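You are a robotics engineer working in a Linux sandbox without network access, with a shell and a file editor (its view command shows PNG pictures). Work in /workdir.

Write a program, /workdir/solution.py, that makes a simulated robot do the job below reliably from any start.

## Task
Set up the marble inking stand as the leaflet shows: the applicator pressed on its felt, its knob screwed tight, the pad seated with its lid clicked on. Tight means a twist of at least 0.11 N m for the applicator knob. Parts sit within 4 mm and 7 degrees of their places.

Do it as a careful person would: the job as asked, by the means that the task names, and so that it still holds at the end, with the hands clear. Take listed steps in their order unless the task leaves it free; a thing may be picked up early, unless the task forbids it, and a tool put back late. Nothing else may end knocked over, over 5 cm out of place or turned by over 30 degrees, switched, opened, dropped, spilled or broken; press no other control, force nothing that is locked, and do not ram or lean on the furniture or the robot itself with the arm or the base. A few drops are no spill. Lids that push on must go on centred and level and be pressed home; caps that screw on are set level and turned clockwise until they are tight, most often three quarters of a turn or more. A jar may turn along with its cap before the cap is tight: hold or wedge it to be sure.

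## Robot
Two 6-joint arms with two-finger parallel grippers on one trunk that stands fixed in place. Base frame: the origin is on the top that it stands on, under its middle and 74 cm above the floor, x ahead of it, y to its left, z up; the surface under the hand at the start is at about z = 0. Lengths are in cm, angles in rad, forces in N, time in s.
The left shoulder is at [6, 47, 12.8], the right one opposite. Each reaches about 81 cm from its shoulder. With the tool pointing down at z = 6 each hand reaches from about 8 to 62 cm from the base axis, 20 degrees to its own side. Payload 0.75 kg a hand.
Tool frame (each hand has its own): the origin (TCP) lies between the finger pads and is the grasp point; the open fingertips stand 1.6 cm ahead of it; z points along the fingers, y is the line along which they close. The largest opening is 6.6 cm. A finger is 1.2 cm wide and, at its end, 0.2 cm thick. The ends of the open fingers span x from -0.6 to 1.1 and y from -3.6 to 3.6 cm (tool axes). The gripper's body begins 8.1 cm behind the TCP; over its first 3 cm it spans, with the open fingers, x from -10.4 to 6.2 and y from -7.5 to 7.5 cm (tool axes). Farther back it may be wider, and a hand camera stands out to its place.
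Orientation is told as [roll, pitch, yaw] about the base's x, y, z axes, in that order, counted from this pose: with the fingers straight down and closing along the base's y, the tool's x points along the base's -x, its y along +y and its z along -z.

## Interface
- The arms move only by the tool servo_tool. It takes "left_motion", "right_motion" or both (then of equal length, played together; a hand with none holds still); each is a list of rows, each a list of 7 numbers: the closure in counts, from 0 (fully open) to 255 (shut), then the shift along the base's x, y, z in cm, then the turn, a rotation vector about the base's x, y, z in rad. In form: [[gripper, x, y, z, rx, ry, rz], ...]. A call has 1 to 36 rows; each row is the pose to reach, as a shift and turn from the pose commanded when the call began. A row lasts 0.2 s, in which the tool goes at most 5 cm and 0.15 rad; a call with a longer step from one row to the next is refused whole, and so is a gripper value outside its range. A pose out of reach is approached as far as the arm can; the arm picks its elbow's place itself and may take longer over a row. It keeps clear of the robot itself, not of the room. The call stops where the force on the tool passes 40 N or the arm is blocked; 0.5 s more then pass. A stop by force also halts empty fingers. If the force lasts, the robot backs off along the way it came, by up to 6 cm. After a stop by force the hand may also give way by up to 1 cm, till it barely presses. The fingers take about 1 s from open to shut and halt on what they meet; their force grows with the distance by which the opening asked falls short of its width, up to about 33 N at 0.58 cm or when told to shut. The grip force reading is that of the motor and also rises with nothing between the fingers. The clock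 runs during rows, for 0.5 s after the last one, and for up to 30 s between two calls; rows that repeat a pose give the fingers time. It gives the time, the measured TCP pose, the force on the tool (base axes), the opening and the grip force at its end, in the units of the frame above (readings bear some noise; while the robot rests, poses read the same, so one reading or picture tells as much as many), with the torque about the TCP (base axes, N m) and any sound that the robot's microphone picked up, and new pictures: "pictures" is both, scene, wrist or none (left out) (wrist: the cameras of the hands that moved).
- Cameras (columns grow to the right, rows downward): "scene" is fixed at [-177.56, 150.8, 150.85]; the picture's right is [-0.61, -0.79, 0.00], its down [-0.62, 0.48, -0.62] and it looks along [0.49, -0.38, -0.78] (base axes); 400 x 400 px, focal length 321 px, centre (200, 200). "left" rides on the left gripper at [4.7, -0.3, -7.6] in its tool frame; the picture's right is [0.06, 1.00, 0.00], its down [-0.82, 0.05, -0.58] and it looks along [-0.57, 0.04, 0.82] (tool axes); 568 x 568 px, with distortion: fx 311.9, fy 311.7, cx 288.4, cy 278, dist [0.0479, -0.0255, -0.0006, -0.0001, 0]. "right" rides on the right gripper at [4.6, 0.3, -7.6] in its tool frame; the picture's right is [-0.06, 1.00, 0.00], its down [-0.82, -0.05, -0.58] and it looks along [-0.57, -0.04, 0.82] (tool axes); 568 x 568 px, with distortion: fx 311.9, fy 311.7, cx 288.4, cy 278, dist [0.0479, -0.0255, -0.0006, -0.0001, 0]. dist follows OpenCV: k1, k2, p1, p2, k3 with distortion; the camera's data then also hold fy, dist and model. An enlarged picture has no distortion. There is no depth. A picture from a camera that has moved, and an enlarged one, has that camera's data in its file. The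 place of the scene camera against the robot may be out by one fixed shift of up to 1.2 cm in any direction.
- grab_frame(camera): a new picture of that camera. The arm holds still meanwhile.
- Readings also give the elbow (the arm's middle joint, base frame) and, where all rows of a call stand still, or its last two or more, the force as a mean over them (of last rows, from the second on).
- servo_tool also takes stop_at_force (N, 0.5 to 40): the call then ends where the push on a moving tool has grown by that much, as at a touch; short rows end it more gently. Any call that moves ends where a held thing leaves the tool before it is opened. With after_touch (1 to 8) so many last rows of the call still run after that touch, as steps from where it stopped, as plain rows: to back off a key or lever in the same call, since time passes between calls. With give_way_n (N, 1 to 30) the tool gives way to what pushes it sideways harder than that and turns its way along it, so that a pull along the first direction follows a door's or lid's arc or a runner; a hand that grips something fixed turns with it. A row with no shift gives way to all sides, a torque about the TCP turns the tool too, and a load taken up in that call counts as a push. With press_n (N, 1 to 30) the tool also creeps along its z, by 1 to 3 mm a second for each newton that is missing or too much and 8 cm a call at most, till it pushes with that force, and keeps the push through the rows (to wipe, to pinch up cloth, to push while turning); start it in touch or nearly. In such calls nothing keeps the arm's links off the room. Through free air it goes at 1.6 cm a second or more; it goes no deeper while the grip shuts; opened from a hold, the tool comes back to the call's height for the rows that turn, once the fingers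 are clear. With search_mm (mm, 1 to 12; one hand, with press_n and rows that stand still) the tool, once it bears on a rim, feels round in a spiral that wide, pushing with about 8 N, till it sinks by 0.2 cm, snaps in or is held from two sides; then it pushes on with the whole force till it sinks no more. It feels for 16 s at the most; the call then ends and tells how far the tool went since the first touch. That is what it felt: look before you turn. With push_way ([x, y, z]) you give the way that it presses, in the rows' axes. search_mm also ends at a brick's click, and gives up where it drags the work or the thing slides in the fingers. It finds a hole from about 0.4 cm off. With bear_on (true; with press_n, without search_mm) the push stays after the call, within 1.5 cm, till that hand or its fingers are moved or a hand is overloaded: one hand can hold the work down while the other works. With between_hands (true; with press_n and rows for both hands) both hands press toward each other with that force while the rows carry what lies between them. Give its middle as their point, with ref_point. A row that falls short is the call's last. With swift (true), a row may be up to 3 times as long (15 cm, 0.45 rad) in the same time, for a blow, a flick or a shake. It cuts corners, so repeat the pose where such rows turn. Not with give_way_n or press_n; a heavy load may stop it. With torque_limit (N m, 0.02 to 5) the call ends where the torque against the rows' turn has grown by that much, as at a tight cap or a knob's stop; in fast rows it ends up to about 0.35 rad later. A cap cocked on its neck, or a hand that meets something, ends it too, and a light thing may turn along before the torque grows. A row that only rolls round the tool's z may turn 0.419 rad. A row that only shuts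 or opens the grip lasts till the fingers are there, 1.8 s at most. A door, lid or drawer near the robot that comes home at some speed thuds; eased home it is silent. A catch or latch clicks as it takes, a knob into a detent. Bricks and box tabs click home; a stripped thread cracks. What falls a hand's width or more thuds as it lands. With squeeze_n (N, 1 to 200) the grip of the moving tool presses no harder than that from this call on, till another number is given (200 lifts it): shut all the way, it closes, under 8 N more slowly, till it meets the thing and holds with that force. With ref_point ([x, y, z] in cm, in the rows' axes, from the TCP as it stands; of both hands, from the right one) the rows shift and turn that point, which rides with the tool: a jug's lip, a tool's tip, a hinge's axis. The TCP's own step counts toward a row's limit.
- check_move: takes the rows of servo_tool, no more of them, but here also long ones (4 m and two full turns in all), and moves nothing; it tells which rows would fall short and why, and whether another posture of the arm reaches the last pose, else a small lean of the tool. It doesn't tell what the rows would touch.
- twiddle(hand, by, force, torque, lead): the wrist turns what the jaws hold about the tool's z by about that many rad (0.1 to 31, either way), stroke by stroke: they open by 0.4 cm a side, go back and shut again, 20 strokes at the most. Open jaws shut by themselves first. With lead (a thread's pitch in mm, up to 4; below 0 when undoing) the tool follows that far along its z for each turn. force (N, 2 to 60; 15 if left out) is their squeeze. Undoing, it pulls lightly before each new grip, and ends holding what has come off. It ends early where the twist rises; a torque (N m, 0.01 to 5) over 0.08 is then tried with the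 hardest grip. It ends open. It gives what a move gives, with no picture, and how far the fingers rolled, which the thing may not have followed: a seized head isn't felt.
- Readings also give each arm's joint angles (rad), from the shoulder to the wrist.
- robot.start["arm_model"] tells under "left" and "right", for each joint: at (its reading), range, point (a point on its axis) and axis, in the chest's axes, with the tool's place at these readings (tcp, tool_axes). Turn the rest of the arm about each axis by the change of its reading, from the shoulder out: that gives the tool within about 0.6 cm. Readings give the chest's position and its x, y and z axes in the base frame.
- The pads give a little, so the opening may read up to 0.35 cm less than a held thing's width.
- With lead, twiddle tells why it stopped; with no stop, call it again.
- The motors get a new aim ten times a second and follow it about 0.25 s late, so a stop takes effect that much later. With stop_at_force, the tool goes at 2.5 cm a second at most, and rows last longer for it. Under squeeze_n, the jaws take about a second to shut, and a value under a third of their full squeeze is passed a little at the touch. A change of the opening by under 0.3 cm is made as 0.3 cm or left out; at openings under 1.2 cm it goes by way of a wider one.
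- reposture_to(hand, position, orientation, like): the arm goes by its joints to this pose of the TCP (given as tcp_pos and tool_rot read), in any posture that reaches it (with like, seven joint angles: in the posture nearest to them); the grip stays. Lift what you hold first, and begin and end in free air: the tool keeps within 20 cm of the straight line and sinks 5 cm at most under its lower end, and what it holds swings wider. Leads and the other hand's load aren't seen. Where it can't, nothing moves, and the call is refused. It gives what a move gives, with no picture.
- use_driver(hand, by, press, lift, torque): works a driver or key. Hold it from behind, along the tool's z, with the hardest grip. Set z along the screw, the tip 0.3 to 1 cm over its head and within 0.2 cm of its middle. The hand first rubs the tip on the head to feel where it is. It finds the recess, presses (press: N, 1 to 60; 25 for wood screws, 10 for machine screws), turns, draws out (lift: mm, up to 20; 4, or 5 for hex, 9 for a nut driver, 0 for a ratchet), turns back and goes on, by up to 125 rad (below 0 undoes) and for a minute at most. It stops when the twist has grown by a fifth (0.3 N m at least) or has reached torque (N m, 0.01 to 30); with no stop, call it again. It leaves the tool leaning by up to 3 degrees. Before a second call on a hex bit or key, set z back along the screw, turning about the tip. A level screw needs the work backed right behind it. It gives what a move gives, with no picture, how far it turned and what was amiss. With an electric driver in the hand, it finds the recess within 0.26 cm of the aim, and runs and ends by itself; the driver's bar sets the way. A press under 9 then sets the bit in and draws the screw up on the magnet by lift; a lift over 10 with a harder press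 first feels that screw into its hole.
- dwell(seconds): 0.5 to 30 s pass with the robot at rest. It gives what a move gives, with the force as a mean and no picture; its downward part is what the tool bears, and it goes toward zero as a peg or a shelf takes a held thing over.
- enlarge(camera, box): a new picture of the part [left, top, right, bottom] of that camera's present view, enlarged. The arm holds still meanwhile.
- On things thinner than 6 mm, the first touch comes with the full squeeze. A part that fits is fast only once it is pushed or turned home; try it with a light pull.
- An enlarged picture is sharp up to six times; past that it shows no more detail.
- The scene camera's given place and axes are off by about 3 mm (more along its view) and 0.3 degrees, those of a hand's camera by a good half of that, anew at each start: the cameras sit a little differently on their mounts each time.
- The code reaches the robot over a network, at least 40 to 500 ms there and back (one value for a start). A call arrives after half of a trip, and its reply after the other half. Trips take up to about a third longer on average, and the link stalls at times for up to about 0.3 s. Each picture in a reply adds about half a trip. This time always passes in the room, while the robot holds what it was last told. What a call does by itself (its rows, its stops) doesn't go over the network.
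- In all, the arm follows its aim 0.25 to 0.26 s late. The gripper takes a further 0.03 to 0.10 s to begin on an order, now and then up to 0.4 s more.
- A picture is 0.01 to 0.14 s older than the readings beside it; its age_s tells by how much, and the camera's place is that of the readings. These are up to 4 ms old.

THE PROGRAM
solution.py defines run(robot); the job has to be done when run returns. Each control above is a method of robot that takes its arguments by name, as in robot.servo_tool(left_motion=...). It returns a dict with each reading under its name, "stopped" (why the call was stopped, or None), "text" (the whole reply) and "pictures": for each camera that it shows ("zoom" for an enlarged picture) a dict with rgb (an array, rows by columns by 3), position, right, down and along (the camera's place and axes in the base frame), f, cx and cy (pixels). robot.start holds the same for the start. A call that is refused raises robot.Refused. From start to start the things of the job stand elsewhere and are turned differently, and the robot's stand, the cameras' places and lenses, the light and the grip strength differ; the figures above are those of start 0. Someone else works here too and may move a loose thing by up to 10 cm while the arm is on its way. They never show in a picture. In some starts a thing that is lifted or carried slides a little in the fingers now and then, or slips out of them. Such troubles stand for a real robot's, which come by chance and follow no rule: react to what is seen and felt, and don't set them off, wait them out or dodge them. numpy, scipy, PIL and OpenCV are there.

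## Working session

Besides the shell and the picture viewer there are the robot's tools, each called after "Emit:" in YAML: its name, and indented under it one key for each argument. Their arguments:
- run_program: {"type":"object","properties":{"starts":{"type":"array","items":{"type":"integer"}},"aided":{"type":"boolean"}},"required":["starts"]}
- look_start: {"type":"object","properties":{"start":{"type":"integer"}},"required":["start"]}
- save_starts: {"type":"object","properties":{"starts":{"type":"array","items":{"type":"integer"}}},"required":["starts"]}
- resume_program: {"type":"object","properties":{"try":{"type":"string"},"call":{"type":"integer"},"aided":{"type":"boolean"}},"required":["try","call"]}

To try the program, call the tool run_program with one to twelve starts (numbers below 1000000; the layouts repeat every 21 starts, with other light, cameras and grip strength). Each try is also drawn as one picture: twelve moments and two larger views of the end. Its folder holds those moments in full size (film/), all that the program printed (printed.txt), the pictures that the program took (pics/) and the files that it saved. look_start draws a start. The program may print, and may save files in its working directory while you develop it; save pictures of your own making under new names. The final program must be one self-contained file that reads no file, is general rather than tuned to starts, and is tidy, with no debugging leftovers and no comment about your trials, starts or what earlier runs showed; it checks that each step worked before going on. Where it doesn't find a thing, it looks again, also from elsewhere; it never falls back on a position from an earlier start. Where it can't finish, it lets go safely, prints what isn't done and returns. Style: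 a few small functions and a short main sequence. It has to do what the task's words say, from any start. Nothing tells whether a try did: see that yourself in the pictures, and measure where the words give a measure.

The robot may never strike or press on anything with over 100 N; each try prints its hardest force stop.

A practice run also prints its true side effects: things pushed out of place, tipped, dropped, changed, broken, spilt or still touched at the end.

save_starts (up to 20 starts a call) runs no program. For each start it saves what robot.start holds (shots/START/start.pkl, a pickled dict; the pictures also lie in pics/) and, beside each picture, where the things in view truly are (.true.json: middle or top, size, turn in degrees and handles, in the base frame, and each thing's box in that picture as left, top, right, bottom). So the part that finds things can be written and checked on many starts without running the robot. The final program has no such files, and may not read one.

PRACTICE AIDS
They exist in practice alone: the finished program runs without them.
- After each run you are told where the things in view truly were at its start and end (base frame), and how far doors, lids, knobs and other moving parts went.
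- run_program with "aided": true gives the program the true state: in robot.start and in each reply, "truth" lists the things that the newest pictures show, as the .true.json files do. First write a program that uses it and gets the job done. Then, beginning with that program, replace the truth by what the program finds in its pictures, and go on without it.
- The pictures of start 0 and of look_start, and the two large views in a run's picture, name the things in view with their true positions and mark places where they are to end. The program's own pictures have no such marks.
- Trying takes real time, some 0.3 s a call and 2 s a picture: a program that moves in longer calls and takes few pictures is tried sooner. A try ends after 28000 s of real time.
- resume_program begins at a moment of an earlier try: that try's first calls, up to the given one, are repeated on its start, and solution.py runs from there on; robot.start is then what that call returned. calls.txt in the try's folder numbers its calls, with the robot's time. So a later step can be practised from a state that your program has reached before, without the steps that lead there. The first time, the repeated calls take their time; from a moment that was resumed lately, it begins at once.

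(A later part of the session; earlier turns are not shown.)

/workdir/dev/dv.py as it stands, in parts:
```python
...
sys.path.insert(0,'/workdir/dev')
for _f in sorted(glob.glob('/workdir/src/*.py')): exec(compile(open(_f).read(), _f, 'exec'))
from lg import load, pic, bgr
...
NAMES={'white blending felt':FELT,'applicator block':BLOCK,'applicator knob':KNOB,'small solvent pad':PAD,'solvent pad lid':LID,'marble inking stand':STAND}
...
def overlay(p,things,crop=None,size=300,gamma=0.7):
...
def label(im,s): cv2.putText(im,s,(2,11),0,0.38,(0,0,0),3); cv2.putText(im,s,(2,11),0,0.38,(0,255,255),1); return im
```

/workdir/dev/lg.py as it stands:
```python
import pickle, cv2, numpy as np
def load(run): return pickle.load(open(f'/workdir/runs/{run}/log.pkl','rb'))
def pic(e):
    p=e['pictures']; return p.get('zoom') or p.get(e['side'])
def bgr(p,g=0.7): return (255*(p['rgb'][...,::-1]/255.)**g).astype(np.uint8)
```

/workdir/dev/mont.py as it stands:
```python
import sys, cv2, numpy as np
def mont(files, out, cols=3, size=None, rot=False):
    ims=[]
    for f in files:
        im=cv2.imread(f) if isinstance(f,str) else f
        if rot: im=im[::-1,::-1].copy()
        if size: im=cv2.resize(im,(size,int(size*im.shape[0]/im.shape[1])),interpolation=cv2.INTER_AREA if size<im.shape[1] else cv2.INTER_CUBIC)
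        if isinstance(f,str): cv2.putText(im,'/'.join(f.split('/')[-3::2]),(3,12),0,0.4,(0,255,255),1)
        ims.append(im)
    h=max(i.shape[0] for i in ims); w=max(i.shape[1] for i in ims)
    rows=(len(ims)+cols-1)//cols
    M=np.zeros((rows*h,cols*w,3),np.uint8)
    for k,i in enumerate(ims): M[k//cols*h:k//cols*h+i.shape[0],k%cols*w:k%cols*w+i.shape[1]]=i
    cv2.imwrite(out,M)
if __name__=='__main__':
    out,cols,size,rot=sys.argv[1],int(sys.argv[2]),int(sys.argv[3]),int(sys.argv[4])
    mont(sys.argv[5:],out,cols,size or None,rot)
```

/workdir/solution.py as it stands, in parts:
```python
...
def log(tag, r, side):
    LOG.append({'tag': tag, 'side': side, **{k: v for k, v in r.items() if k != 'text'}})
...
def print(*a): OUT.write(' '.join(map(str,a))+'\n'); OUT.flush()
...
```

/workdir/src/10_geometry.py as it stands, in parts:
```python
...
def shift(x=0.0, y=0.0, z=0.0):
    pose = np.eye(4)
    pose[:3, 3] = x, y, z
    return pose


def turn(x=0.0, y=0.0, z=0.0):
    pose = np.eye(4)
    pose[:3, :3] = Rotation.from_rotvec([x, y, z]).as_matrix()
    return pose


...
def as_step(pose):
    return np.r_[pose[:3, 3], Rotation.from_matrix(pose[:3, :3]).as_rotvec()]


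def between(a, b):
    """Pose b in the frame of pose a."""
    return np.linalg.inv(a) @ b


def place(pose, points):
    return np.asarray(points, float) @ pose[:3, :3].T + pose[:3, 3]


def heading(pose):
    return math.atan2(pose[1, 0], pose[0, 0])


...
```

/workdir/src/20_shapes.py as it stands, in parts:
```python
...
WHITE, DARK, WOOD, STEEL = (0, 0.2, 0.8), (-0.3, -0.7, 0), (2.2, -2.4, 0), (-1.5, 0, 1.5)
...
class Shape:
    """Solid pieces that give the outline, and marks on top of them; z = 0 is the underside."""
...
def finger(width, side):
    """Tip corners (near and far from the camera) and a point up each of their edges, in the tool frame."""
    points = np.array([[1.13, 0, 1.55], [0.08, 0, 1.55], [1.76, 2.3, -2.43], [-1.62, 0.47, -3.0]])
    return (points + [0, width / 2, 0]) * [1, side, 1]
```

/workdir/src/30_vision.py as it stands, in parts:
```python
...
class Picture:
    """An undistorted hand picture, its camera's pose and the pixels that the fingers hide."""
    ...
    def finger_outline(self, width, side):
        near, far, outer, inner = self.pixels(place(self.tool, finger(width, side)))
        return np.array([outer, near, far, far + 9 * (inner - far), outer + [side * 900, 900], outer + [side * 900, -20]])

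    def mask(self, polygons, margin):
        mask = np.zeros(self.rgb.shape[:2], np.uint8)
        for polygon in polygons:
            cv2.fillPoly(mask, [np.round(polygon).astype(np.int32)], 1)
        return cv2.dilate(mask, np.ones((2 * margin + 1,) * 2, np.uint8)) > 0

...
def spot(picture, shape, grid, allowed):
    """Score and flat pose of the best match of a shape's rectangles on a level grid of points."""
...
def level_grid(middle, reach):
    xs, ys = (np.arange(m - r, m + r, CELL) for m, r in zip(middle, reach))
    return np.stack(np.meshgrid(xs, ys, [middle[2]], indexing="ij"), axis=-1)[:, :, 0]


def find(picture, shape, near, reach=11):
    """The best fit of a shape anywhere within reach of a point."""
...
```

View /tmp/m.png

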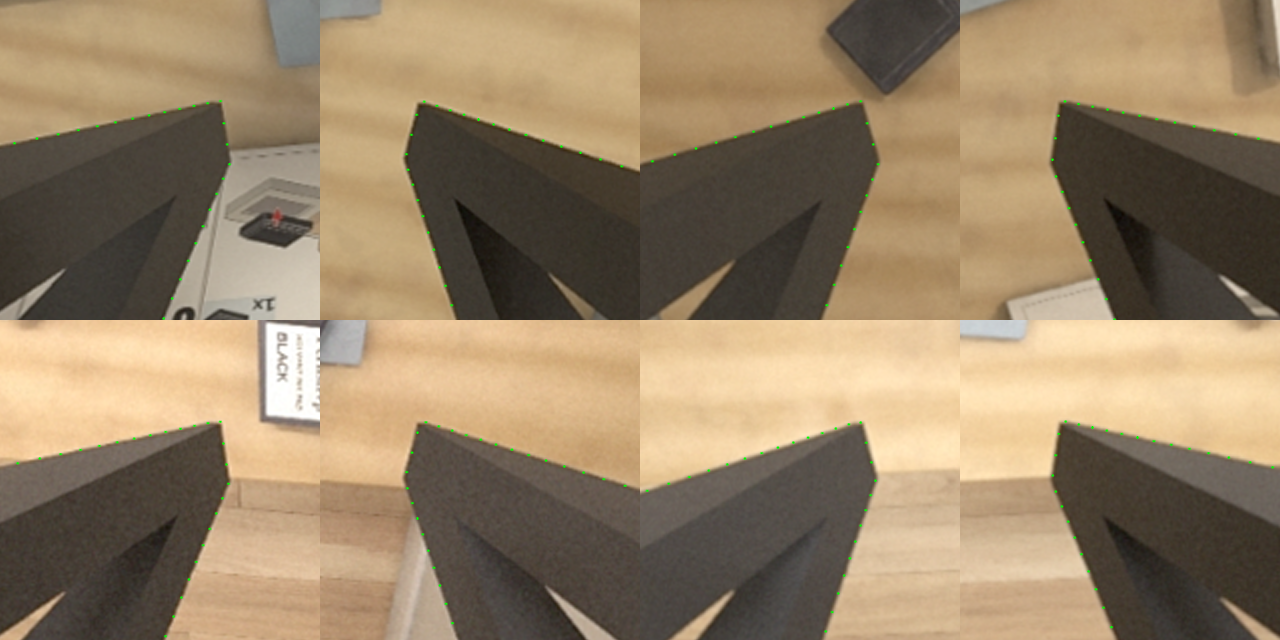

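```bash
cd /workdir; python3 - <<'E'
s=open('src/20_shapes.py').read()
s=s.replace("[[1.13, 0, 1.55], [0.08, 0, 1.55], [1.76, 2.3, -2.43], [-1.62, 0.47, -3.0]]","[[0.94, 0, 1.58], [-0.11, 0, 1.58], [1.57, 2.3, -2.4], [-1.81, 0.47, -2.97]]")
open('src/20_shapes.py','w').write(s)
E
cat > src/40_arm.py <<'E'


# ---------------------------------------------------------------- the arms

LEFT, RIGHT = 1, -1
UPPER_ARM, FOREARM, WRIST, CRANK = 30.59, 30.0, 20.0, 0.1974
JOINT_RANGE = np.array([[-3.05, -1.815, 0.035, -3.05, 0.15, -3.05], [3.05, 1.22, 3.107, 3.05, 2.2, 3.05]])
HAND_BODY = np.array([[-8, 0, -12.5, 3.2], [4.7, 0, -7.8, 1.6], [0, 6, -9.5, 2.2], [0, -6, -9.5, 2.2],
                      [0, 0, -15, 4.5], [0, 0, -22, 4.5]])
FINGERTIP = shift(0.42, 0, 1.58)


def shoulder(side):
    return np.array([6.0, 47.0 * side, 12.8])


def tool_pose(side, joints):
    """Forward kinematics; joints are swing, shoulder, elbow, and the wrist's roll, bend and roll."""
    swing, lift, elbow, roll, bend, spin = joints
    return (shift(*shoulder(side)) @ turn(z=swing) @ turn(y=lift + CRANK) @ shift(z=UPPER_ARM) @ turn(y=elbow - CRANK)
            @ shift(z=FOREARM) @ turn(z=roll) @ turn(y=bend) @ turn(z=spin) @ shift(z=WRIST))


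def joints_for(side, pose):
    x, y, z = place(pose, [0, 0, -WRIST]) - shoulder(side)
    span = np.clip(math.hypot(x, y, z), 5, UPPER_ARM + FOREARM - 1e-3)
    slope, swing = math.atan2(math.hypot(x, y), z), math.atan2(y, x)
    upper = slope - math.acos((UPPER_ARM ** 2 + span ** 2 - FOREARM ** 2) / (2 * UPPER_ARM * span))
    fore = slope + math.acos((FOREARM ** 2 + span ** 2 - UPPER_ARM ** 2) / (2 * FOREARM * span))
    wrist = Rotation.from_matrix(between(turn(z=swing) @ turn(y=fore), pose)[:3, :3]).as_euler("ZYZ")
    return np.array([swing, upper - CRANK, fore - upper + CRANK, *wrist])


def clearance(side, pose, obstacles=()):
    """Room to spare in cm from joint ends, table, robot, walls beside the robot and obstacles (x, y, top, radius)."""
    joints = joints_for(side, pose)
    body, radii = place(pose, HAND_BODY[:, :3]), HAND_BODY[:, 3]
    elbow_y = shoulder(side)[1] + UPPER_ARM * math.sin(joints[1] + CRANK) * math.sin(joints[0])
    spare = [30 * min((joints - JOINT_RANGE[0]).min(), (JOINT_RANGE[1] - joints).min()), 15 * (joints[2] - 0.5),
             56 - abs(elbow_y), (body[:, 2] - radii).min() - 1]
    for x, y, top, radius in [(0, 0, 200, 5), (6, 47 * side, 6, 10), (6, 47 * side, 24, 6), *obstacles]:
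        sideways, above = np.hypot(body[:, 0] - x, body[:, 1] - y) - radius, body[:, 2] - top
        spare.append((np.hypot(np.maximum(sideways, 0), np.maximum(above, 0)) - radii).min())
    return min(spare)


def joint_path(side, start, end):
    a, b = joints_for(side, start), joints_for(side, end)
    count = math.ceil(max(np.abs(b - a).sum() / 0.13, np.abs(b - a)[:3].sum() / 0.07, 1))
    return [tool_pose(side, joints) for joints in np.linspace(a, b, count + 1)[1:]]


def straight_path(start, end, step):
    move = end[:3, 3] - start[:3, 3]
    twist = as_step(between(start, end))[3:]
    count = math.ceil(max(np.linalg.norm(move) / step, np.linalg.norm(twist) / 0.12, 1))
    return [shift(*move * part) @ start @ turn(*twist * part) for part in np.linspace(0, 1, count + 1)[1:]]


class Trouble(Exception):
    """A step went wrong and has to be tried again."""


class Hand:
    def __init__(self, robot, side):
        self.robot, self.side, self.name = robot, side, "left" if side == LEFT else "right"
        self.reading, self.closure = robot.start, 0
        self.mount, self.table = np.zeros(3), None
        self.aim = self.pose

    @property
    def pose(self):
        pose = shift(*self.reading[self.name + "_tcp_pos"])
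        pose[:3, :3] = Rotation.from_euler("xyz", self.reading[self.name + "_tool_rot"]).as_matrix()
        return pose @ DOWN

    @property
    def width(self):
        return self.reading[self.name + "_gripper_width"]

    def follow(self, poses, **options):
        """Command the poses row by row; returns why the call stopped, if it did."""
        for first in range(0, len(poses), 36):
            batch = poses[first:first + 36]
            rows = [[self.closure, *(pose[:3, 3] - self.aim[:3, 3]).tolist(),
                     *Rotation.from_matrix(pose[:3, :3] @ self.aim[:3, :3].T).as_rotvec().tolist()] for pose in batch]
            self.reading = self.robot.servo_tool(**{self.name + "_motion": rows}, pictures="none", **options)
            self.aim = batch[-1]
            if self.reading["stopped"]:
                self.aim = self.pose
                return self.reading["stopped"]
        return None

    def move(self, pose, step=2.0, **options):
        return self.follow(straight_path(self.aim, pose, step), **options)

    def rise(self, height):
        if self.aim[2, 3] < height:
            self.move(shift(z=height - self.aim[2, 3]) @ self.aim)

    def travel(self, pose):
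        if self.follow(joint_path(self.side, self.aim, pose)):
            raise Trouble(f"the {self.name} arm was stopped on its way")

    def look(self):
        shot = self.robot.grab_frame(camera=self.name)["pictures"][self.name]
        return Picture(shot, self.pose, self.width, self.mount, self.table)

    def calibrate(self):
        """Learn the table's colour, and from the open fingers where the camera really sits."""
        picture = self.look()
        picture.hidden = picture.border
        fingers = Shape("fingers", DARK, (), [finger(self.width, side) for side in (-1, 1)])
        seen = fit(picture, fingers, picture.tool, (0.2, 0.2, 0.2, 0.002, 0.002, 0.002))
        self.mount, self.table = self.mount - between(picture.tool, seen.pose)[:3, 3], picture.table
E
cat > dev/hooks.py <<'E'


# ---------------------------------------------------------------- DEV HOOKS
import pickle, traceback
np.set_printoptions(precision=2, suppress=True, linewidth=200)
LOG, OUT = [], open("out.txt", "w")
def say(*a): print(*a, file=OUT, flush=True)
class Spy:
    def __init__(s, robot): s.robot, s.start, s.Refused, s.n = robot, robot.start, robot.Refused, 0
    def __getattr__(s, name):
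        def call(**kw):
            r = getattr(s.robot, name)(**kw); s.n += 1
            LOG.append({"call": name, "n": s.n, "args": kw, **{k: v for k, v in r.items() if k != "pictures"}})
            return r
        return call
_look = Hand.look
def _spy_look(self):
    p = _look(self); p.n = self.robot.n
    LOG[-1].update(pic=dict(rgb=p.rgb, lens=p.lens, tool=p.tool, camera=p.camera, table=p.table, width=self.width), fits=[], side=self.name)
    p.entry = LOG[-1]
    return p
Hand.look = _spy_look
_fit = fit
def fit(picture, shape, guess, spread, *a, **k):
    f = _fit(picture, shape, guess, spread, *a, **k)
    if hasattr(picture, "entry") and shape.name != "fingers":
        picture.entry["fits"].append((shape.name, guess, spread, f.pose, f.support, f.shown, traceback.extract_stack(limit=2)[0].name))
    return f
_run = run
def run(robot):
    try:
        _run(Spy(robot))
    except Exception:
        say(traceback.format_exc()); print(traceback.format_exc()[-600:])
    finally:
        pickle.dump(LOG, open("log.pkl", "wb"))
E
cat > dev/build.py <<'E'
"""build.py [final | dev | path/to/experiment.py]"""
import sys, glob
mode = sys.argv[1] if len(sys.argv) > 1 else 'dev'
text = ''.join(open(f).read() for f in sorted(glob.glob('/workdir/src/*.py')))
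if mode.endswith('.py'): text += '\n\n' + open(mode).read()
if mode != 'final': text += open('/workdir/dev/hooks.py').read()
compile(text, 'solution.py', 'exec')
open('/workdir/solution.py', 'w').write(text)
E
cat > /tmp/x1.py <<'E'
def run(robot):
    H=Hand(robot,LEFT)
    say(joints_for(LEFT,H.pose), robot.start['left_joint angles'])
    H.travel(shift(24,25,24)@DOWN); H.calibrate(); say('mount',H.mount)
    for target in (shift(22,2,7)@turn(z=0.3)@DOWN, shift(16,-3,7)@turn(z=-2.0)@DOWN):
        H.travel(shift(z=8)@target)
        for wig in (0,1):
          for d in ([0,0,0],[.15,0,0],[0,.15,0]):
            T=shift(*d)@target; aim=T
            def swoop(aim,deep=0):
                top=shift(z=3)@aim
                if wig: top=tool_pose(LEFT,joints_for(LEFT,top)+[0.015,0,0,0.025,0,0.025])
                H.follow(straight_path(H.aim,top,1.5)+[top]+straight_path(top,shift(z=1)@aim,.7)+straight_path(shift(z=1)@aim,shift(z=-deep)@aim,.5)+[shift(z=-deep)@aim])
            for k in range(5):
                swoop(aim); e=T[:3,3]-H.pose[:3,3]; w=Rotation.from_matrix(T[:3,:3]@H.pose[:3,:3].T).as_rotvec()
                say(wig,k,'mm',e*10,'mrad',w*1000)
                if k<4:
                    aim=shift(*e)@aim; aim[:3,:3]=Rotation.from_rotvec(w).as_matrix()@aim[:3,:3]
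            swoop(aim,0.6); say('   deep',(T[:3,3]-H.pose[:3,3])*10)
        H.rise(15)
E
python3 dev/build.py /tmp/x1.py
```

```text
(no output)
```

Emit:
run_program:
  starts: [3]
  aided: true

```text
start 3: the program ran to its end; ended at 244 s after 78 calls; force stops 0; side effects: none; picture: runs/011_start3/film.png
truly, at the start (base frame, cm): marble inking stand middle [20.2, -1.3, 1.1], turned -129.0 degrees; applicator block middle [28.4, 22.3, 2.0], turned 107.0 degrees; small solvent pad middle [12.3, -17.7, 2.0], turned -74.0 degrees; applicator parts board middle [16.6, 26.9, 0.8], turned -73.0 degrees; craft foil roll middle [68.0, -53.0, 7.5], turned 90.0 degrees; solvent pad board middle [15.7, -27.6, 0.4], turned -116.0 degrees; inking leaflet middle [46.9, -7.8, 13.3], turned -103.0 degrees
truly, at the end (base frame, cm): marble inking stand middle [20.2, -1.3, 1.1], turned -129.0 degrees; white blending felt middle [13.9, 21.4, 1.8], turned -73.0 degrees; applicator block middle [28.4, 22.3, 2.0], turned 107.0 degrees; small solvent pad middle [12.3, -17.7, 2.0], turned -74.0 degrees; applicator knob middle [17.1, 34.9, 2.2], turned 118.0 degrees; solvent pad board middle [15.7, -27.6, 0.4], turned -116.0 degrees; inking leaflet middle [46.9, -7.8, 13.3], turned -103.0 degrees; craft foil roll middle [68.0, -53.0, 7.5], turned 90.0 degrees; applicator parts board middle [16.6, 26.9, 0.8], turned -73.0 degrees
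```

```bash
cd /workdir; cat runs/011_start3/out.txt
```

```text
[-0.45 -0.27  1.7   0.    1.73 -0.45] [0.452, -0.272, 0.0, 1.702, 0.0, 1.726, 0.45]
mount [-0.06  0.18  0.1 ]
0 0 mm [ 0.6 -0.7 -1.2] mrad [-5.44 10.88  2.99]
0 1 mm [0.9 0.1 0.5] mrad [-2.8   2.28  1.  ]
0 2 mm [-0.1 -0.4  0. ] mrad [-2.5   1.32  1.  ]
0 3 mm [-0.2  1.1 -0.8] mrad [ 3.46 -1.02 -2.  ]
0 4 mm [-0.1 -0.9 -0.1] mrad [ 0.89 -2.87 -2.  ]
   deep [-0.2 -1.   6.6]
0 0 mm [-0.6 -1.8 -1.3] mrad [-7.09  9.32 -3.02]
0 1 mm [0.5 0.1 0.3] mrad [0.44 5.37 3.  ]
0 2 mm [ 0.5  0.8 -0.4] mrad [-0.59  1.91  3.  ]
0 3 mm [ 0.7  0.4 -0.5] mrad [-1.02 -3.46 -2.  ]
0 4 mm [ 0.2 -0.1  0.1] mrad [-1.02 -3.46 -2.  ]
   deep [0.2 0.3 7. ]
0 0 mm [-0.8 -0.9 -1.5] mrad [-5.18  9.91 -4.01]
0 1 mm [ 0.8 -0.5  0.5] mrad [-1.47  4.78  2.  ]
0 2 mm [ 1.2  1.1 -0.4] mrad [ 0.59 -1.91  3.  ]
0 3 mm [ 0.  -0.6  0.3] mrad [ 0.59 -1.91  1.  ]
0 4 mm [-0.1 -0.6  0. ] mrad [ 0.59 -1.91  1.  ]
   deep [-0.4  0.3  6. ]
1 0 mm [-1.5 -1.5 -0.4] mrad [-6.05 12.78 -0.01]
1 1 mm [ 0.9 -0.4 -1. ] mrad [-1.91 -0.59  2.  ]
1 2 mm [ 0.2  0.7 -0.5] mrad [-2.5   1.32 -0.  ]
1 3 mm [-0.8 -0.7  1.2] mrad [ 4.12  0.23 -2.  ]
1 4 mm [-0.4 -0.3 -0.5] mrad [-1.91 -0.59  3.  ]
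   deep [0.  0.  5.4]
1 0 mm [-0.9 -0.7 -1.3] mrad [-7.38 10.27 -2.02]
1 1 mm [-0.8 -0.8  0.1] mrad [-2.5   1.32 -2.  ]
1 2 mm [-0.1  0.   0.5] mrad [-2.5   1.32  3.  ]
1 3 mm [ 0.3 -0.5 -1. ] mrad [ 5.96 -2.35  0.99]
1 4 mm [0.2 0.7 0.1] mrad [-2.8   2.27 -2.  ]
   deep [0.1 0.6 7.1]
1 0 mm [-1.3 -2.1 -0.8] mrad [-8.91 11.9   0.96]
1 1 mm [ 0.2  0.8 -1. ] mrad [ 2.27  2.8  -2.  ]
1 2 mm [ 0.4 -0.9  0.8] mrad [-1.99 -3.75  5.  ]
1 3 mm [ 0.   0.5 -0.4] mrad [-3.1   3.22 -4.  ]
1 4 mm [-0.3 -1.   2.1] mrad [ 2.5  -1.32 -3.  ]
   deep [-0.8  0.3  5.8]
0 0 mm [-0.5 -1.3 -0.5] mrad [ -2.73 -10.84  -4.99]
0 1 mm [ 0.  -0.3 -0.3] mrad [ 0.15 -4.47  2.  ]
0 2 mm [-0.4  0.4  0.5] mrad [3.49 2.8  2.  ]
0 3 mm [ 0.  -0.8  1.1] mrad [-3.64  1.67  2.  ]
0 4 mm [-0.2  0.8 -1.1] mrad [0.83 1.82 2.  ]
   deep [-0.1  0.9  4.6]
0 0 mm [ 0.8 -1.4  3. ] mrad [-8.64 -9.24  1.98]
0 1 mm [ 0.3 -0.2  0.4] mrad [-0.17 -7.61 -2.99]
0 2 mm [-0.7 -0.2  0.7] mrad [ 3.64 -1.66 -1.  ]
0 3 mm [-1.1  0.4 -2.9] mrad [1.67 3.64 2.  ]
0 4 mm [-0.5 -0.3  0.2] mrad [1.67 3.64 2.  ]
   deep [ 0.1 -0.3  4.2]
0 0 mm [ 1.3 -1.8  3.8] mrad [-7.74 -9.65  3.98]
0 1 mm [ 0.   0.8 -1.1] mrad [-0.26 -5.38  0.01]
0 2 mm [ 0.   0.4 -1.2] mrad [ 1.98 -5.3  -1.99]
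0 3 mm [-1.6 -1.1  2.1] mrad [-0.57  3.56 -2.  ]
0 4 mm [0.2 0.3 0.1] mrad [ 1.25  2.73 -2.  ]
   deep [0.2 0.  2.5]
1 0 mm [-1.7 -1.7 -0.2] mrad [  1.37 -13.82   0.04]
1 1 mm [ 0.5  0.1 -0.4] mrad [-5.52  4.74  4.01]
1 2 mm [0.3 0.2 1.4] mrad [-1.24 -2.73 -3.  ]
1 3 mm [-0.6 -0.4  2.7] mrad [-2.81  3.48 -2.  ]
1 4 mm [-0.7  0.6 -1.3] mrad [ 3.56  0.57 -1.  ]
   deep [0.  0.  3.4]
1 0 mm [-0.4 -1.2 -0.3] mrad [ -2.2  -14.39   2.03]
1 1 mm [-0.4 -0.7  1.8] mrad [-1.49  3.97 -3.  ]
1 2 mm [-0.2  0.7 -0.9] mrad [ 2.23  0.08 -2.  ]
1 3 mm [-0.3 -0.3 -0.8] mrad [-2.73  1.25 -0.  ]
1 4 mm [ 0.2 -0.3  1.1] mrad [0. 0. 6.]
   deep [-0.1  0.4  5.2]
1 0 mm [-1.3 -1.9  3.4] mrad [-8.62 -9.26 -2.02]
1 1 mm [ 0.3 -0.5  0.7] mrad [-1.4   1.75  7.  ]
1 2 mm [ 0.3  0.4 -1.4] mrad [ 2.91 -5.7  -8.99]
1 3 mm [-0.4  0.5 -1.2] mrad [2.09 4.54 2.  ]
1 4 mm [-0.3 -0.4 -0.1] mrad [0. 0. 2.]
   deep [-0.3 -0.1  3.8]
```

```bash
cd /workdir
python3 - <<'E'
s=open('src/40_arm.py').read()
a=s.index('    def rise(self'); b=s.index('    def look(self)')
s=s[:a]+'''    def rise(self, height):
        if self.aim[2, 3] < height:
            self.move(shift(z=height - self.aim[2, 3]) @ self.aim)

    def travel(self, pose):
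        """Swing to a pose in free air, by way of the arm's rest pose if the direct way is tight."""
        paths = [joint_path(self.side, self.aim, pose)]
        rest = joints_for(self.side, self.rest)
        stops = [self.aim, *(tool_pose(self.side, [*rest[:5], joints_for(self.side, end)[5]]) for end in (self.aim, pose)), pose]
        paths.append([step for a, b in zip(stops, stops[1:]) for step in joint_path(self.side, a, b)])
        floor = min(self.aim[2, 3], pose[2, 3])
        path = max(paths, key=lambda way: min(1, *(clearance(self.side, step) for step in way)))
        if self.follow([shift(z=max(0, floor - step[2, 3])) @ step for step in path] + [pose]):
            raise Trouble(f"the {self.name} arm was stopped on its way")

    def swoop(self, pose, back, **options):
        """Come to a pose from a few cm back, so that the joints' friction always holds them the same way."""
        start = shift(*back) @ pose
        return self.follow(straight_path(self.aim, start, 1.5) + [start] + straight_path(start, pose, 0.6) + [pose], **options)

    def grip(self, width, **options):
        self.closure = round(255 * (1 - width / WIDEST))
        self.follow([self.aim] * 3, **options)

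'''+s[b:]
s=s.replace("        self.aim = self.pose\n\n    @property","        self.aim, self.rest = self.pose, shift(24, 30 * side, 22) @ DOWN\n\n    @property")
s=s.replace("FINGERTIP = shift(0.42, 0, 1.58)","FINGERTIP, WIDEST = shift(0.42, 0, 1.58), 6.6")
open('src/40_arm.py','w').write(s)
E
cat > src/50_job.py <<'E'


# ---------------------------------------------------------------- finding things

SURVEY = [(27, 25), (10, 25)]


class Bench:
    """The two hands, and where each thing was last seen."""

    def __init__(self, robot):
        self.hands = [Hand(robot, LEFT), Hand(robot, RIGHT)]
        self.known, self.stand = {}, {}

    def hand_for(self, shape):
        hand, other = self.hands if self.known[shape][1, 3] > 0 else self.hands[::-1]
        other.rise(14)
        other.travel(other.rest)
        return hand


def survey(bench):
    pictures = []
    for hand in bench.hands:
        for x, y in SURVEY:
            hand.travel(shift(x, y * hand.side, 32) @ turn(y=0.2) @ DOWN)
            if hand.table is None:
                hand.calibrate()
            pictures.append(hand.look())
        hand.travel(hand.rest)
    grid = level_grid((12, 0, 1.7), (26, 48))
    allowed = (np.hypot(grid[..., 0], grid[..., 1]) > 8) & (np.hypot(grid[..., 0] - 6, abs(grid[..., 1]) - 47) > 10.5)
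    for shape in (STAND, LID, PAD, BLOCK, FELT, KNOB):
        score, flat = max((spot(picture, shape, grid, allowed) for picture in pictures), key=lambda found: found[0])
        bench.known[shape] = shift(z=-1.5) @ flat
        allowed &= (np.abs(place(np.linalg.inv(flat), grid))[..., :2] > np.array(shape.size[:2]) / 2 + 1.2).any(axis=-1)


def study_stand(bench, hand):
    pose = bench.stand.get(hand, bench.known[STAND])
    for _ in range(2):
        views = [shift(*pose[:3, 3]) @ turn(z=heading(pose) + quarter) @ shift(-3, 0, 13) @ turn(y=0.1) @ DOWN
                 for quarter in (math.pi / 2, -math.pi / 2)]
        hand.rise(13)
        hand.travel(max(views, key=lambda view: min(clearance(hand.side, view), 2) - 0.1 * place(view, HAND_BODY[0, :3])[0]))
        picture = hand.look()
        seen = find(picture, STAND, pose[:3, 3], 7)
        seen = max(seen, fit(picture, STAND, seen.pose @ HALF_TURN, (.5, .5, 1, .07, .07, .1)), key=lambda f: f.support)
        pose = seen.pose
        say("stand", as_step(pose), seen.support, seen.shown)
    bench.stand[hand] = bench.known[STAND] = pose


# ---------------------------------------------------------------- taking and placing

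TIP_HEIGHT = {FELT: -0.15, BLOCK: 0.7, PAD: 0.6, LID: 0.4}
SQUEEZE = {FELT: 4, BLOCK: 200, PAD: 200, LID: 200}


def grasps(shape):
    """Tool poses in a flat thing's frame, each with a cost."""
    for flip, pitch in product((0, math.pi), (0, 0.2, -0.2, 0.4, -0.4)):
        yield turn(z=flip) @ shift(-0.4, 0, TIP_HEIGHT[shape]) @ turn(y=pitch) @ DOWN @ np.linalg.inv(FINGERTIP), abs(pitch) * 3


def best_grasp(hand, pose, options):
    def merit(option):
        tool = pose @ option[0]
        room = min(clearance(hand.side, tool @ shift(z=-back)) for back in (0, 11))
        return min(room, 2) * 2 - option[1] - 0.1 * max(0, place(tool, HAND_BODY[0, :3])[0] - 26) - 0.1 * abs(joints_for(hand.side, tool)[5])
    return max(options, key=merit)[0]


def take(bench, hand, shape):
    pose = bench.known[shape]
    for attempt in range(5):
        grasp = best_grasp(hand, pose, grasps(shape))
        hand.rise(11)
        hand.travel(pose @ grasp @ shift(1, 0, -11))
        seen = find(hand.look(), shape, pose[:3, 3])
        say(shape.name, "far", as_step(seen.pose), seen.support, seen.shown, clearance(hand.side, hand.aim))
        moved, pose = np.linalg.norm(seen.pose[:2, 3] - pose[:2, 3]), seen.pose
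        if seen.support < 0.5:
            raise Trouble("not seen")
        if moved > 2.5:
            continue
        grasp = best_grasp(hand, pose, grasps(shape))
        hand.travel(pose @ grasp @ shift(z=-8))
        hand.swoop(pose @ grasp @ shift(z=-3.5), -3 * (pose @ grasp)[:3, 2])
        seen = fit(hand.look(), shape, pose, (0.4, 0.4, 0.4, 0.07, 0.07, 0.05))
        say(shape.name, "near", as_step(seen.pose), seen.support, seen.shown)
        if seen.support > 0.5:
            pose = seen.pose
            break
    target = pose @ grasp
    aim = target @ between(hand.pose, hand.aim)
    hand.swoop(aim, -5 * target[:3, 2])
    seen = fit(hand.look(), shape, pose, (0.2, 0.2, 0.2, 0.05, 0.05, 0.03))
    say(shape.name, "at", as_step(between(seen.pose @ grasp, hand.pose)), seen.support, seen.shown)
    hand.grip(0, squeeze_n=SQUEEZE[shape])
    say("width", hand.width, hand.reading[hand.name + "_grasp_force"])
    held = between(hand.pose, seen.pose)
    hand.move(shift(z=6) @ hand.aim)
    hand.follow([hand.aim])
    seen = fit(hand.look(), shape, hand.pose @ held, (0.2, 0.2, 0.2, 0.07, 0.07, 0.05))
    held = between(hand.pose, seen.pose)
    say("held", as_step(held @ grasp), seen.support, seen.shown, hand.width)
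    return held


def seat(bench, hand, shape, held, x, hover, depth):
    stand = bench.stand[hand]
    def merit(flip):
        tool = stand @ shift(x, 0, hover) @ flip @ np.linalg.inv(held)
        return min(clearance(hand.side, tool), 1) * 10 + np.sign(x) * between(stand, tool)[0, 0]
    flip = max((np.eye(4), HALF_TURN), key=merit)
    goal = shift(x, 0, hover) @ flip
    aim = stand @ goal @ np.linalg.inv(held)
    hand.travel(shift(z=6) @ aim)
    up = stand[:3, 2]
    for lift in (2, 0, 0, 0, 0, 0):
        hand.swoop(shift(*lift * up) @ aim, 3 * up)
        picture = hand.look()
        part = fit(picture, shape, picture.tool @ held, (0.15, 0.1, 0.15, 0.04, 0.04, 0.03))
        base = fit(picture, STAND, stand, (0.3, 0.3, 0.3, 0.01, 0.01, 0.02), behind=[(shape, part.pose)])
        stand, held = base.pose, between(picture.tool, part.pose)
        miss = stand @ shift(z=lift) @ goal @ np.linalg.inv(part.pose)
        error = as_step(between(shift(z=lift) @ goal, between(stand, part.pose)))
        say("hover", lift, error[:3] * 10, np.degrees(error[3:]), "part", round(part.support, 2), "stand", round(base.support, 2), round(base.shown, 2), truth(hand, shape))
        aim = miss @ aim
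        if not lift and np.abs(error[:2]).max() < 0.04 and abs(error[2]) < 0.12 and abs(error[5]) < 0.008:
            break
    if depth:
        say("down", hand.swoop(shift(*-depth * up) @ aim, (3 + depth) * up), hand.reading[hand.name + "_wrist_force"], truth(hand, shape))
        picture = hand.look()
        part = fit(picture, shape, picture.tool @ held, (0.15, 0.1, 0.15, 0.04, 0.04, 0.03))
        base = fit(picture, STAND, stand, (0.3, 0.3, 0.3, 0.01, 0.01, 0.02), behind=[(shape, part.pose)])
        error = as_step(between(goal, between(base.pose, part.pose)))
        say("in", error[:3] * 10, np.degrees(error[3:]), truth(hand, shape))
        if shape in (BLOCK, LID):
            hand.follow([hand.aim] * 10, press_n=18)
            say(hand.reading["text"])
    hand.grip(min(WIDEST, shape.size[1] + 1.2), squeeze_n=200)
    hand.move(shift(z=4) @ hand.aim)
    hand.grip(WIDEST)
    hand.look()
    say("left", truth(hand, shape))


def truth(hand, shape):
    out = []
    for t in hand.robot.last_truth:
        if shape.name == t["name"].split()[-1] or "stand" in t["name"]:
            out.append((t["centre"], t["yaw"], t["tilt"]))
    return out


def run(robot):
    bench = Bench(robot)
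    survey(bench)
    for shape, x, hover, depth in ((FELT, SMALL_POCKET, STAND_TOP + 0.3, 0), (BLOCK, SMALL_POCKET, STAND_TOP + 0.35, 0.7),
                                   (PAD, LARGE_POCKET, STAND_TOP + 0.35, 0.9), (LID, LARGE_POCKET, POCKET_FLOOR + 2.3 + 0.3, 1.2)):
        hand = bench.hand_for(shape)
        study_stand(bench, hand)
        held = take(bench, hand, shape)
        seat(bench, hand, shape, held, x, hover, depth)
    study_stand(bench, hand)
E
python3 - <<'E'
s=open('dev/hooks.py').read()
s=s.replace("robot.Refused, 0","robot.Refused, 0; s.last_truth = []").replace("s.n += 1\n","s.n += 1\n            if r.get('pictures') and 'truth' in r: s.last_truth = r['truth']\n")
open('dev/hooks.py','w').write(s)
E
python3 dev/build.py dev
```

```text
(no output)
```

Emit:
run_program:
  starts: [3]
  aided: true

```text
start 3: the program ran to its end; ended at 339 s after 151 calls; force stops 0; side effects: none; picture: runs/012_start3/film.png
truly, at the start (base frame, cm): marble inking stand middle [20.2, -1.3, 1.1], turned -129.0 degrees; applicator block middle [28.4, 22.3, 2.0], turned 107.0 degrees; small solvent pad middle [12.3, -17.7, 2.0], turned -74.0 degrees; applicator parts board middle [16.6, 26.9, 0.8], turned -73.0 degrees; craft foil roll middle [68.0, -53.0, 7.5], turned 90.0 degrees; solvent pad board middle [15.7, -27.6, 0.4], turned -116.0 degrees; inking leaflet middle [46.9, -7.8, 13.3], turned -103.0 degrees
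truly, at the end (base frame, cm): marble inking stand middle [20.3, -1.4, 1.1], turned -129.0 degrees; white blending felt middle [23.2, 2.3, 1.6], turned -129.0 degrees; applicator block middle [23.3, 2.1, 3.2], turned -129.0 degrees; small solvent pad middle [18.0, -4.1, 2.6], turned -129.0 degrees; solvent pad lid middle [18.0, -4.1, 3.5], turned 51.0 degrees; applicator parts board middle [16.6, 26.9, 0.8], turned -73.0 degrees; inking leaflet middle [46.9, -7.8, 13.3], turned -103.0 degrees; solvent pad board middle [15.7, -27.6, 0.4], turned -116.0 degrees
```

```bash
cd /workdir; cat runs/012_start3/out.txt; cat > dev/show.py <<'E'
"""show.py RUN [n ...]: montage of logged pictures with the last fit of each shape drawn in"""
import sys; sys.path.insert(0,'/workdir/dev')
from dv import *
SH={s.name:s for s in NAMES.values()}
def P(e):
    d=e['pic']; p=Picture.__new__(Picture); p.rgb,p.lens,p.tool,p.camera,p.table=d['rgb'],d['lens'],d['tool'],d['camera'],d['table']
    p.log=np.log(cv2.GaussianBlur(p.rgb.astype(np.float32),(0,0),0.7)+20)
    p.border=np.ones(p.rgb.shape[:2],bool); p.border[3:-3,3:-3]=False
    p.hidden=p.border|p.mask([p.finger_outline(d['width'],s) for s in (-1,1)],4); return p
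def entries(run): return [e for e in load(run) if 'pic' in e]
def best(e):
    B={}
    for name,g,sp,pose,su,sh,by in e['fits']:
        if name not in B or by not in('find','<listcomp>') or su*sh>B[name][1]*B[name][2]: B[name]=(pose,su,sh)
    return B
if __name__=='__main__':
    E=entries(sys.argv[1]); a=sys.argv[2:]
    opt=dict(x.split('=') for x in a if '=' in x); ns=[x for x in a if '=' not in x]
    if not ns: print([(e['n'],''.join(k[0:2] for k in best(e))) for e in E]); sys.exit()
    want=[n for x in ns for n in (range(int(x.split('-')[0]),int(x.split('-')[1])+1) if '-' in x else [int(x)])]
    size=int(opt.get('size',430)); crop=tuple(map(float,opt['crop'].split(','))) if 'crop' in opt else (284,284,284)
    ims=[]
    for e in E:
        if e['n'] not in want: continue
        B=best(e) if 'raw' not in opt else {}
        ims.append(label(overlay(P(e),[(SH[k],v[0]) for k,v in B.items()],crop=crop,size=size),f"{e['n']} "+' '.join(f'{k} {v[1]:.2f}' for k,v in B.items())))
    mont(ims,'/tmp/m.png',int(opt.get('cols',1300//size)))
E
sed -i "s#for _f in sorted(glob.glob('/workdir/src/\*.py'))#for _f in sorted(glob.glob('/workdir/src/*.py'))#" dev/dv.py; python3 dev/show.py 012_start3
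```

```text
stand [19.93 -1.81 -0.01 -0.01 -0.03 -2.28] 1.0 0.803030303030303
stand [19.9  -1.85  0.01 -0.01 -0.03 -2.28] 1.0 0.796969696969697
felt far [13.46 20.73  1.54 -0.03  0.02  1.83] 1.0 1.0 8.113110808556115
felt near [13.51 20.91  1.57 -0.02  0.01  1.83] 1.0 1.0
felt at [-0.01  0.07  0.03 -0.    0.   -0.  ] 1.0 1.0
width 3.36 4.8
held [-0.21 -0.04 -0.24 -0.02 -0.02 -0.  ] 0.7590361445783133 0.7545454545454545 3.36
hover 2 [-1.26 -1.1   1.05] [ 1.28  0.46 -0.23] part 0.68 stand 0.98 0.56 [([20.2, -1.3, 1.1], -129.0, 0), ([23.1, 2.2, 4.7], -129.0, 1)]
hover 0 [ 1.65 -1.3   2.44] [-0.65  1.61  0.23] part 0.67 stand 0.98 0.55 [([20.2, -1.3, 1.1], -129.0, 0), ([23.3, 2.4, 2.7], -129.0, 0)]
hover 0 [ 0.65 -0.19  1.89] [ 0.2  -0.59  0.47] part 0.72 stand 0.98 0.63 [([20.2, -1.3, 1.1], -129.0, 0), ([23.2, 2.4, 2.8], -128.0, 2)]
hover 0 [-0.14  0.18  1.17] [-0.48 -0.87 -0.23] part 0.72 stand 0.98 0.63 [([20.2, -1.3, 1.1], -129.0, 0), ([23.1, 2.4, 2.7], -129.0, 1)]
left [([20.3, -1.4, 1.1], -129.0, 0), ([23.2, 2.3, 1.6], -129.0, 0)]
stand [20.05 -1.94  0.   -0.01 -0.03 -2.29] 1.0 0.8
stand [20.07 -1.91 -0.01 -0.01 -0.03 -2.29] 1.0 0.803030303030303
block far [27.9  21.45  1.04 -0.39  0.19 -1.3 ] 0.9090909090909091 1.0 6.922025568372736
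block near [28.09 21.81  0.94 -0.32  0.17 -1.27] 0.7338129496402878 1.0
block at [ 0.21  0.01 -0.11  0.02 -0.    0.01] 0.8026315789473685 1.0
width 3.51 24.2
held [-0.25 -0.    0.04 -0.03  0.01 -0.  ] 0.864 0.8223684210526315 3.51
hover 2 [ 1.01 -0.4  -0.24] [ 1.83  0.51 -0.03] part 0.78 stand 0.96 0.49 [([20.3, -1.4, 1.1], -129.0, 0), ([23.4, 2.3, 5.6], -130.0, 3)]
hover 0 [-0.14 -1.05  0.2 ] [ 0.57 -0.05  0.13] part 0.74 stand 0.98 0.53 [([20.3, -1.4, 1.1], -129.0, 0), ([23.4, 2.1, 3.7], -130.0, 2)]
hover 0 [ 0.04 -0.52 -1.17] [-0.39  1.17 -0.49] part 0.86 stand 0.97 0.46 [([20.3, -1.4, 1.1], -129.0, 0), ([23.3, 2.2, 3.6], -130.0, 2)]
hover 0 [0.14 0.34 0.53] [-0.41  0.64  0.04] part 0.77 stand 0.97 0.46 [([20.3, -1.4, 1.1], -129.0, 0), ([23.3, 2.3, 3.8], -129.0, 2)]
down None [0.6, -0.6, 9.6] [([20.3, -1.4, 1.1], -129.0, 0), ([23.3, 2.3, 3.8], -129.0, 2)]
in [-0.77 -0.53 -5.46] [-0.24 -0.81  0.12] [([20.3, -1.4, 1.1], -129.0, 0), ([23.3, 2.1, 3.2], -129.0, 0)]
t: 178.8
left_tcp_pos: [23.13, 1.91, 4.32]
left_tool_rot: [0.005, -0.002, -2.283]
left_wrist_force: [-1.3, 6.5, 18.7]
left_mean force: [-1.8, 4.85, 17.86]
left_moment: [0.34, 0.15, 0.05]
left_gripper_width: 3.51
left_grasp_force: 24.1
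left_joint angles: [1.208, 0.532, 0.0, 1.428, -0.002, 1.178, -1.073]
left_elbow: [13.22, 28.02, 35.6]
right_tcp_pos: [23.98, -30.04, 22.23]
right_tool_rot: [-0.009, -0.005, -0.003]
right_wrist_force: [0.5, 0.9, 0.2]
right_mean force: [-0.05, 0.12, -0.17]
right_moment: [0.01, 0.02, 0.05]
right_gripper_width: 6.6
right_grasp_force: 0.0
right_joint angles: [0.764, -0.367, 0.0, 1.963, -0.009, 1.55, 0.766]
right_elbow: [2.19, -50.6, 42.9]
left joints allow a turn about the tool's z of: [1.92, -4.014]
chest position: [-0.0, 0.0, 12.81]
chest axes: [[1.0, 0.0, 0.0001], [0.0, 1.0, 0.0], [-0.0001, 0.0, 1.0]]
left [([20.3, -1.4, 1.1], -129.0, 0), ([23.3, 2.1, 3.2], -129.0, 0)]
stand [20.62 -1.32  0.07  0.03 -0.01 -2.23] 0.9094650205761317 0.7363636363636363
stand [20.66 -1.33  0.08  0.02 -0.01 -2.23] 0.8784313725490196 0.7727272727272727
pad far [ 12.8  -17.55   0.53  -0.13   0.05   1.88] 0.8584070796460177 1.0 7.024515686210887
pad near [ 12.65 -17.54   0.72  -0.05  -0.04   1.9 ] 0.9821428571428571 1.0
pad at [ 0.18 -0.05 -0.17  0.02 -0.02 -0.01] 0.8050314465408805 1.0
width 5.1 24.1
held [-0.18 -0.05  0.1  -0.02  0.02  0.01] 0.8148148148148148 0.8385093167701864 5.1
hover 2 [-0.27 -3.34  1.91] [-0.19 -0.32 -0.04] part 0.84 stand 0.68 0.5 [([20.3, -1.4, 1.1], -129.0, 0), ([18.1, -4.5, 6.0], -129.0, 3)]
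hover 0 [-1.13 -1.9   1.21] [-0.18 -2.48  0.27] part 0.91 stand 0.54 0.47 [([20.3, -1.4, 1.1], -129.0, 0), ([18.2, -4.3, 3.8], -129.0, 3)]
hover 0 [-1.2   2.07 -0.16] [ 0.02  1.07 -0.07] part 0.9 stand 0.59 0.49 [([20.3, -1.4, 1.1], -129.0, 0), ([17.8, -4.1, 3.7], -129.0, 1)]
hover 0 [-1.04  1.01  0.28] [ 0.32 -0.7   0.28] part 0.93 stand 0.54 0.48 [([20.3, -1.4, 1.1], -129.0, 0), ([18.0, -4.1, 3.7], -129.0, 1)]
hover 0 [-0.95 -0.36 -0.46] [-0.86 -0.26  0.09] part 0.71 stand 0.56 0.46 [([20.3, -1.4, 1.1], -129.0, 0), ([18.2, -4.1, 3.6], -129.0, 1)]
hover 0 [-0.93 -0.39  0.03] [-0.37  0.1  -0.21] part 0.69 stand 0.5 0.45 [([20.3, -1.4, 1.1], -129.0, 0), ([18.2, -4.0, 3.7], -130.0, 2)]
down None [-0.3, -1.2, 6.4] [([20.3, -1.4, 1.1], -129.0, 0), ([18.2, -4.0, 3.7], -130.0, 2)]
in [ 0.37  0.   -5.85] [ 0.25 -2.53  0.25] [([20.3, -1.4, 1.1], -129.0, 0), ([18.3, -3.8, 3.1], -129.0, 3)]
left [([20.3, -1.4, 1.1], -129.0, 0), ([18.4, -3.8, 2.9], -129.0, 6)]
stand [20.67 -1.35  0.08  0.02 -0.   -2.22] 0.7558139534883721 0.7818181818181819
stand [20.67 -1.35  0.08  0.02 -0.   -2.22] 0.75 0.7757575757575758
lid far [ 23.26 -32.19   0.76  -0.03  -0.01   2.16] 0.9318181818181818 1.0 6.015612106239317
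lid near [ 23.06 -31.95   0.73  -0.01  -0.     2.17] 0.8727272727272727 1.0
lid at [ 0.18 -0.04  0.    0.   -0.    0.  ] 0.8590909090909091 1.0
width 5.13 24.3
held [-0.17 -0.02 -0.11 -0.   -0.   -0.  ] 0.9015544041450777 0.8772727272727273 5.13
hover 2 [-0.14 -4.79  2.45] [-1.16  0.17 -0.05] part 0.86 stand 0.68 0.41 [([20.3, -1.4, 1.1], -129.0, 0), ([18.4, -4.5, 7.0], 51.0, 0)]
hover 0 [ 0.35 -0.24 -1.21] [ 0.54 -0.83 -0.5 ] part 0.83 stand 0.64 0.53 [([20.3, -1.4, 1.1], -129.0, 0), ([18.0, -4.2, 4.6], 50.0, 1)]
hover 0 [0.34 0.1  0.56] [-0.61  0.46 -0.22] part 0.84 stand 0.61 0.53 [([20.3, -1.4, 1.1], -129.0, 0), ([18.0, -4.2, 4.8], 51.0, 1)]
down None [0.3, 1.8, 3.2] [([20.3, -1.4, 1.1], -129.0, 0), ([18.0, -4.2, 4.8], 51.0, 1)]
in [ -0.38  -0.01 -11.52] [ 0.16 -0.58  0.16] [([20.3, -1.4, 1.1], -129.0, 0), ([18.0, -4.3, 3.6], 51.0, 1)]
t: 323.9
left_tcp_pos: [23.85, 29.97, 21.32]
left_tool_rot: [0.002, -0.004, -0.005]
left_wrist_force: [-0.3, -0.2, 0.5]
left_mean force: [0.06, 0.22, -0.23]
left_moment: [-0.01, -0.01, 0.01]
left_gripper_width: 6.6
left_grasp_force: 0.2
left_joint angles: [0.764, -0.37, 0.0, 1.995, -0.003, 1.517, 0.759]
left_elbow: [2.19, 50.7, 42.91]
right_tcp_pos: [17.96, -4.07, 4.69]
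right_tool_rot: [0.003, -0.03, 0.927]
right_wrist_force: [-0.7, -2.1, 16.9]
right_mean force: [-1.15, -4.01, 17.89]
right_moment: [-0.5, 0.0, -0.05]
right_gripper_width: 5.13
right_grasp_force: 24.0
right_joint angles: [1.302, 0.401, 0.0, 1.634, -0.009, 1.08, 0.379]
right_elbow: [10.6, -30.39, 38.11]
right joints allow a turn about the tool's z of: [2.618, -3.316]
chest position: [-0.0, 0.0, 12.81]
chest axes: [[1.0, 0.0, 0.0001], [0.0, 1.0, 0.0], [-0.0001, 0.0, 1.0]]
heard: snap
left [([20.3, -1.4, 1.1], -129.0, 0), ([18.0, -4.1, 3.5], 51.0, 0)]
stand [20.66 -1.33  0.09  0.02 -0.01 -2.22] 0.7883817427385892 0.7303030303030303
stand [20.69 -1.3   0.1   0.01 -0.02 -2.22] 0.7676348547717843 0.7303030303030303
[(2, ''), (3, ''), (5, ''), (8, ''), (9, ''), (11, ''), (16, 'st'), (18, 'st'), (21, 'fe'), (24, 'fe'), (26, 'fe'), (30, 'fe'), (33, 'fest'), (35, 'fest'), (37, 'fest'), (39, 'fest'), (43, ''), (47, 'st'), (49, 'st'), (52, 'bl'), (55, 'bl'), (57, 'bl'), (61, 'bl'), (65, 'blst'), (67, 'blst'), (69, 'blst'), (71, 'blst'), (73, 'blst'), (78, ''), (82, 'st'), (85, 'st'), (87, 'pa'), (90, 'pa'), (92, 'pa'), (96, 'pa'), (99, 'past'), (101, 'past'), (103, 'past'), (105, 'past'), (107, 'past'), (109, 'past'), (111, 'past'), (115, ''), (119, 'st'), (121, 'st'), (123, 'li'), (126, 'li'), (128, 'li'), (132, 'li'), (135, 'list'), (137, 'list'), (139, 'list'), (141, 'list'), (146, ''), (149, 'st'), (151, 'st')]
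```

```bash
cd /workdir; python3 dev/show.py 012_start3 39 71 73 85 99 109 111 139 151
```

```text
(no output)
```

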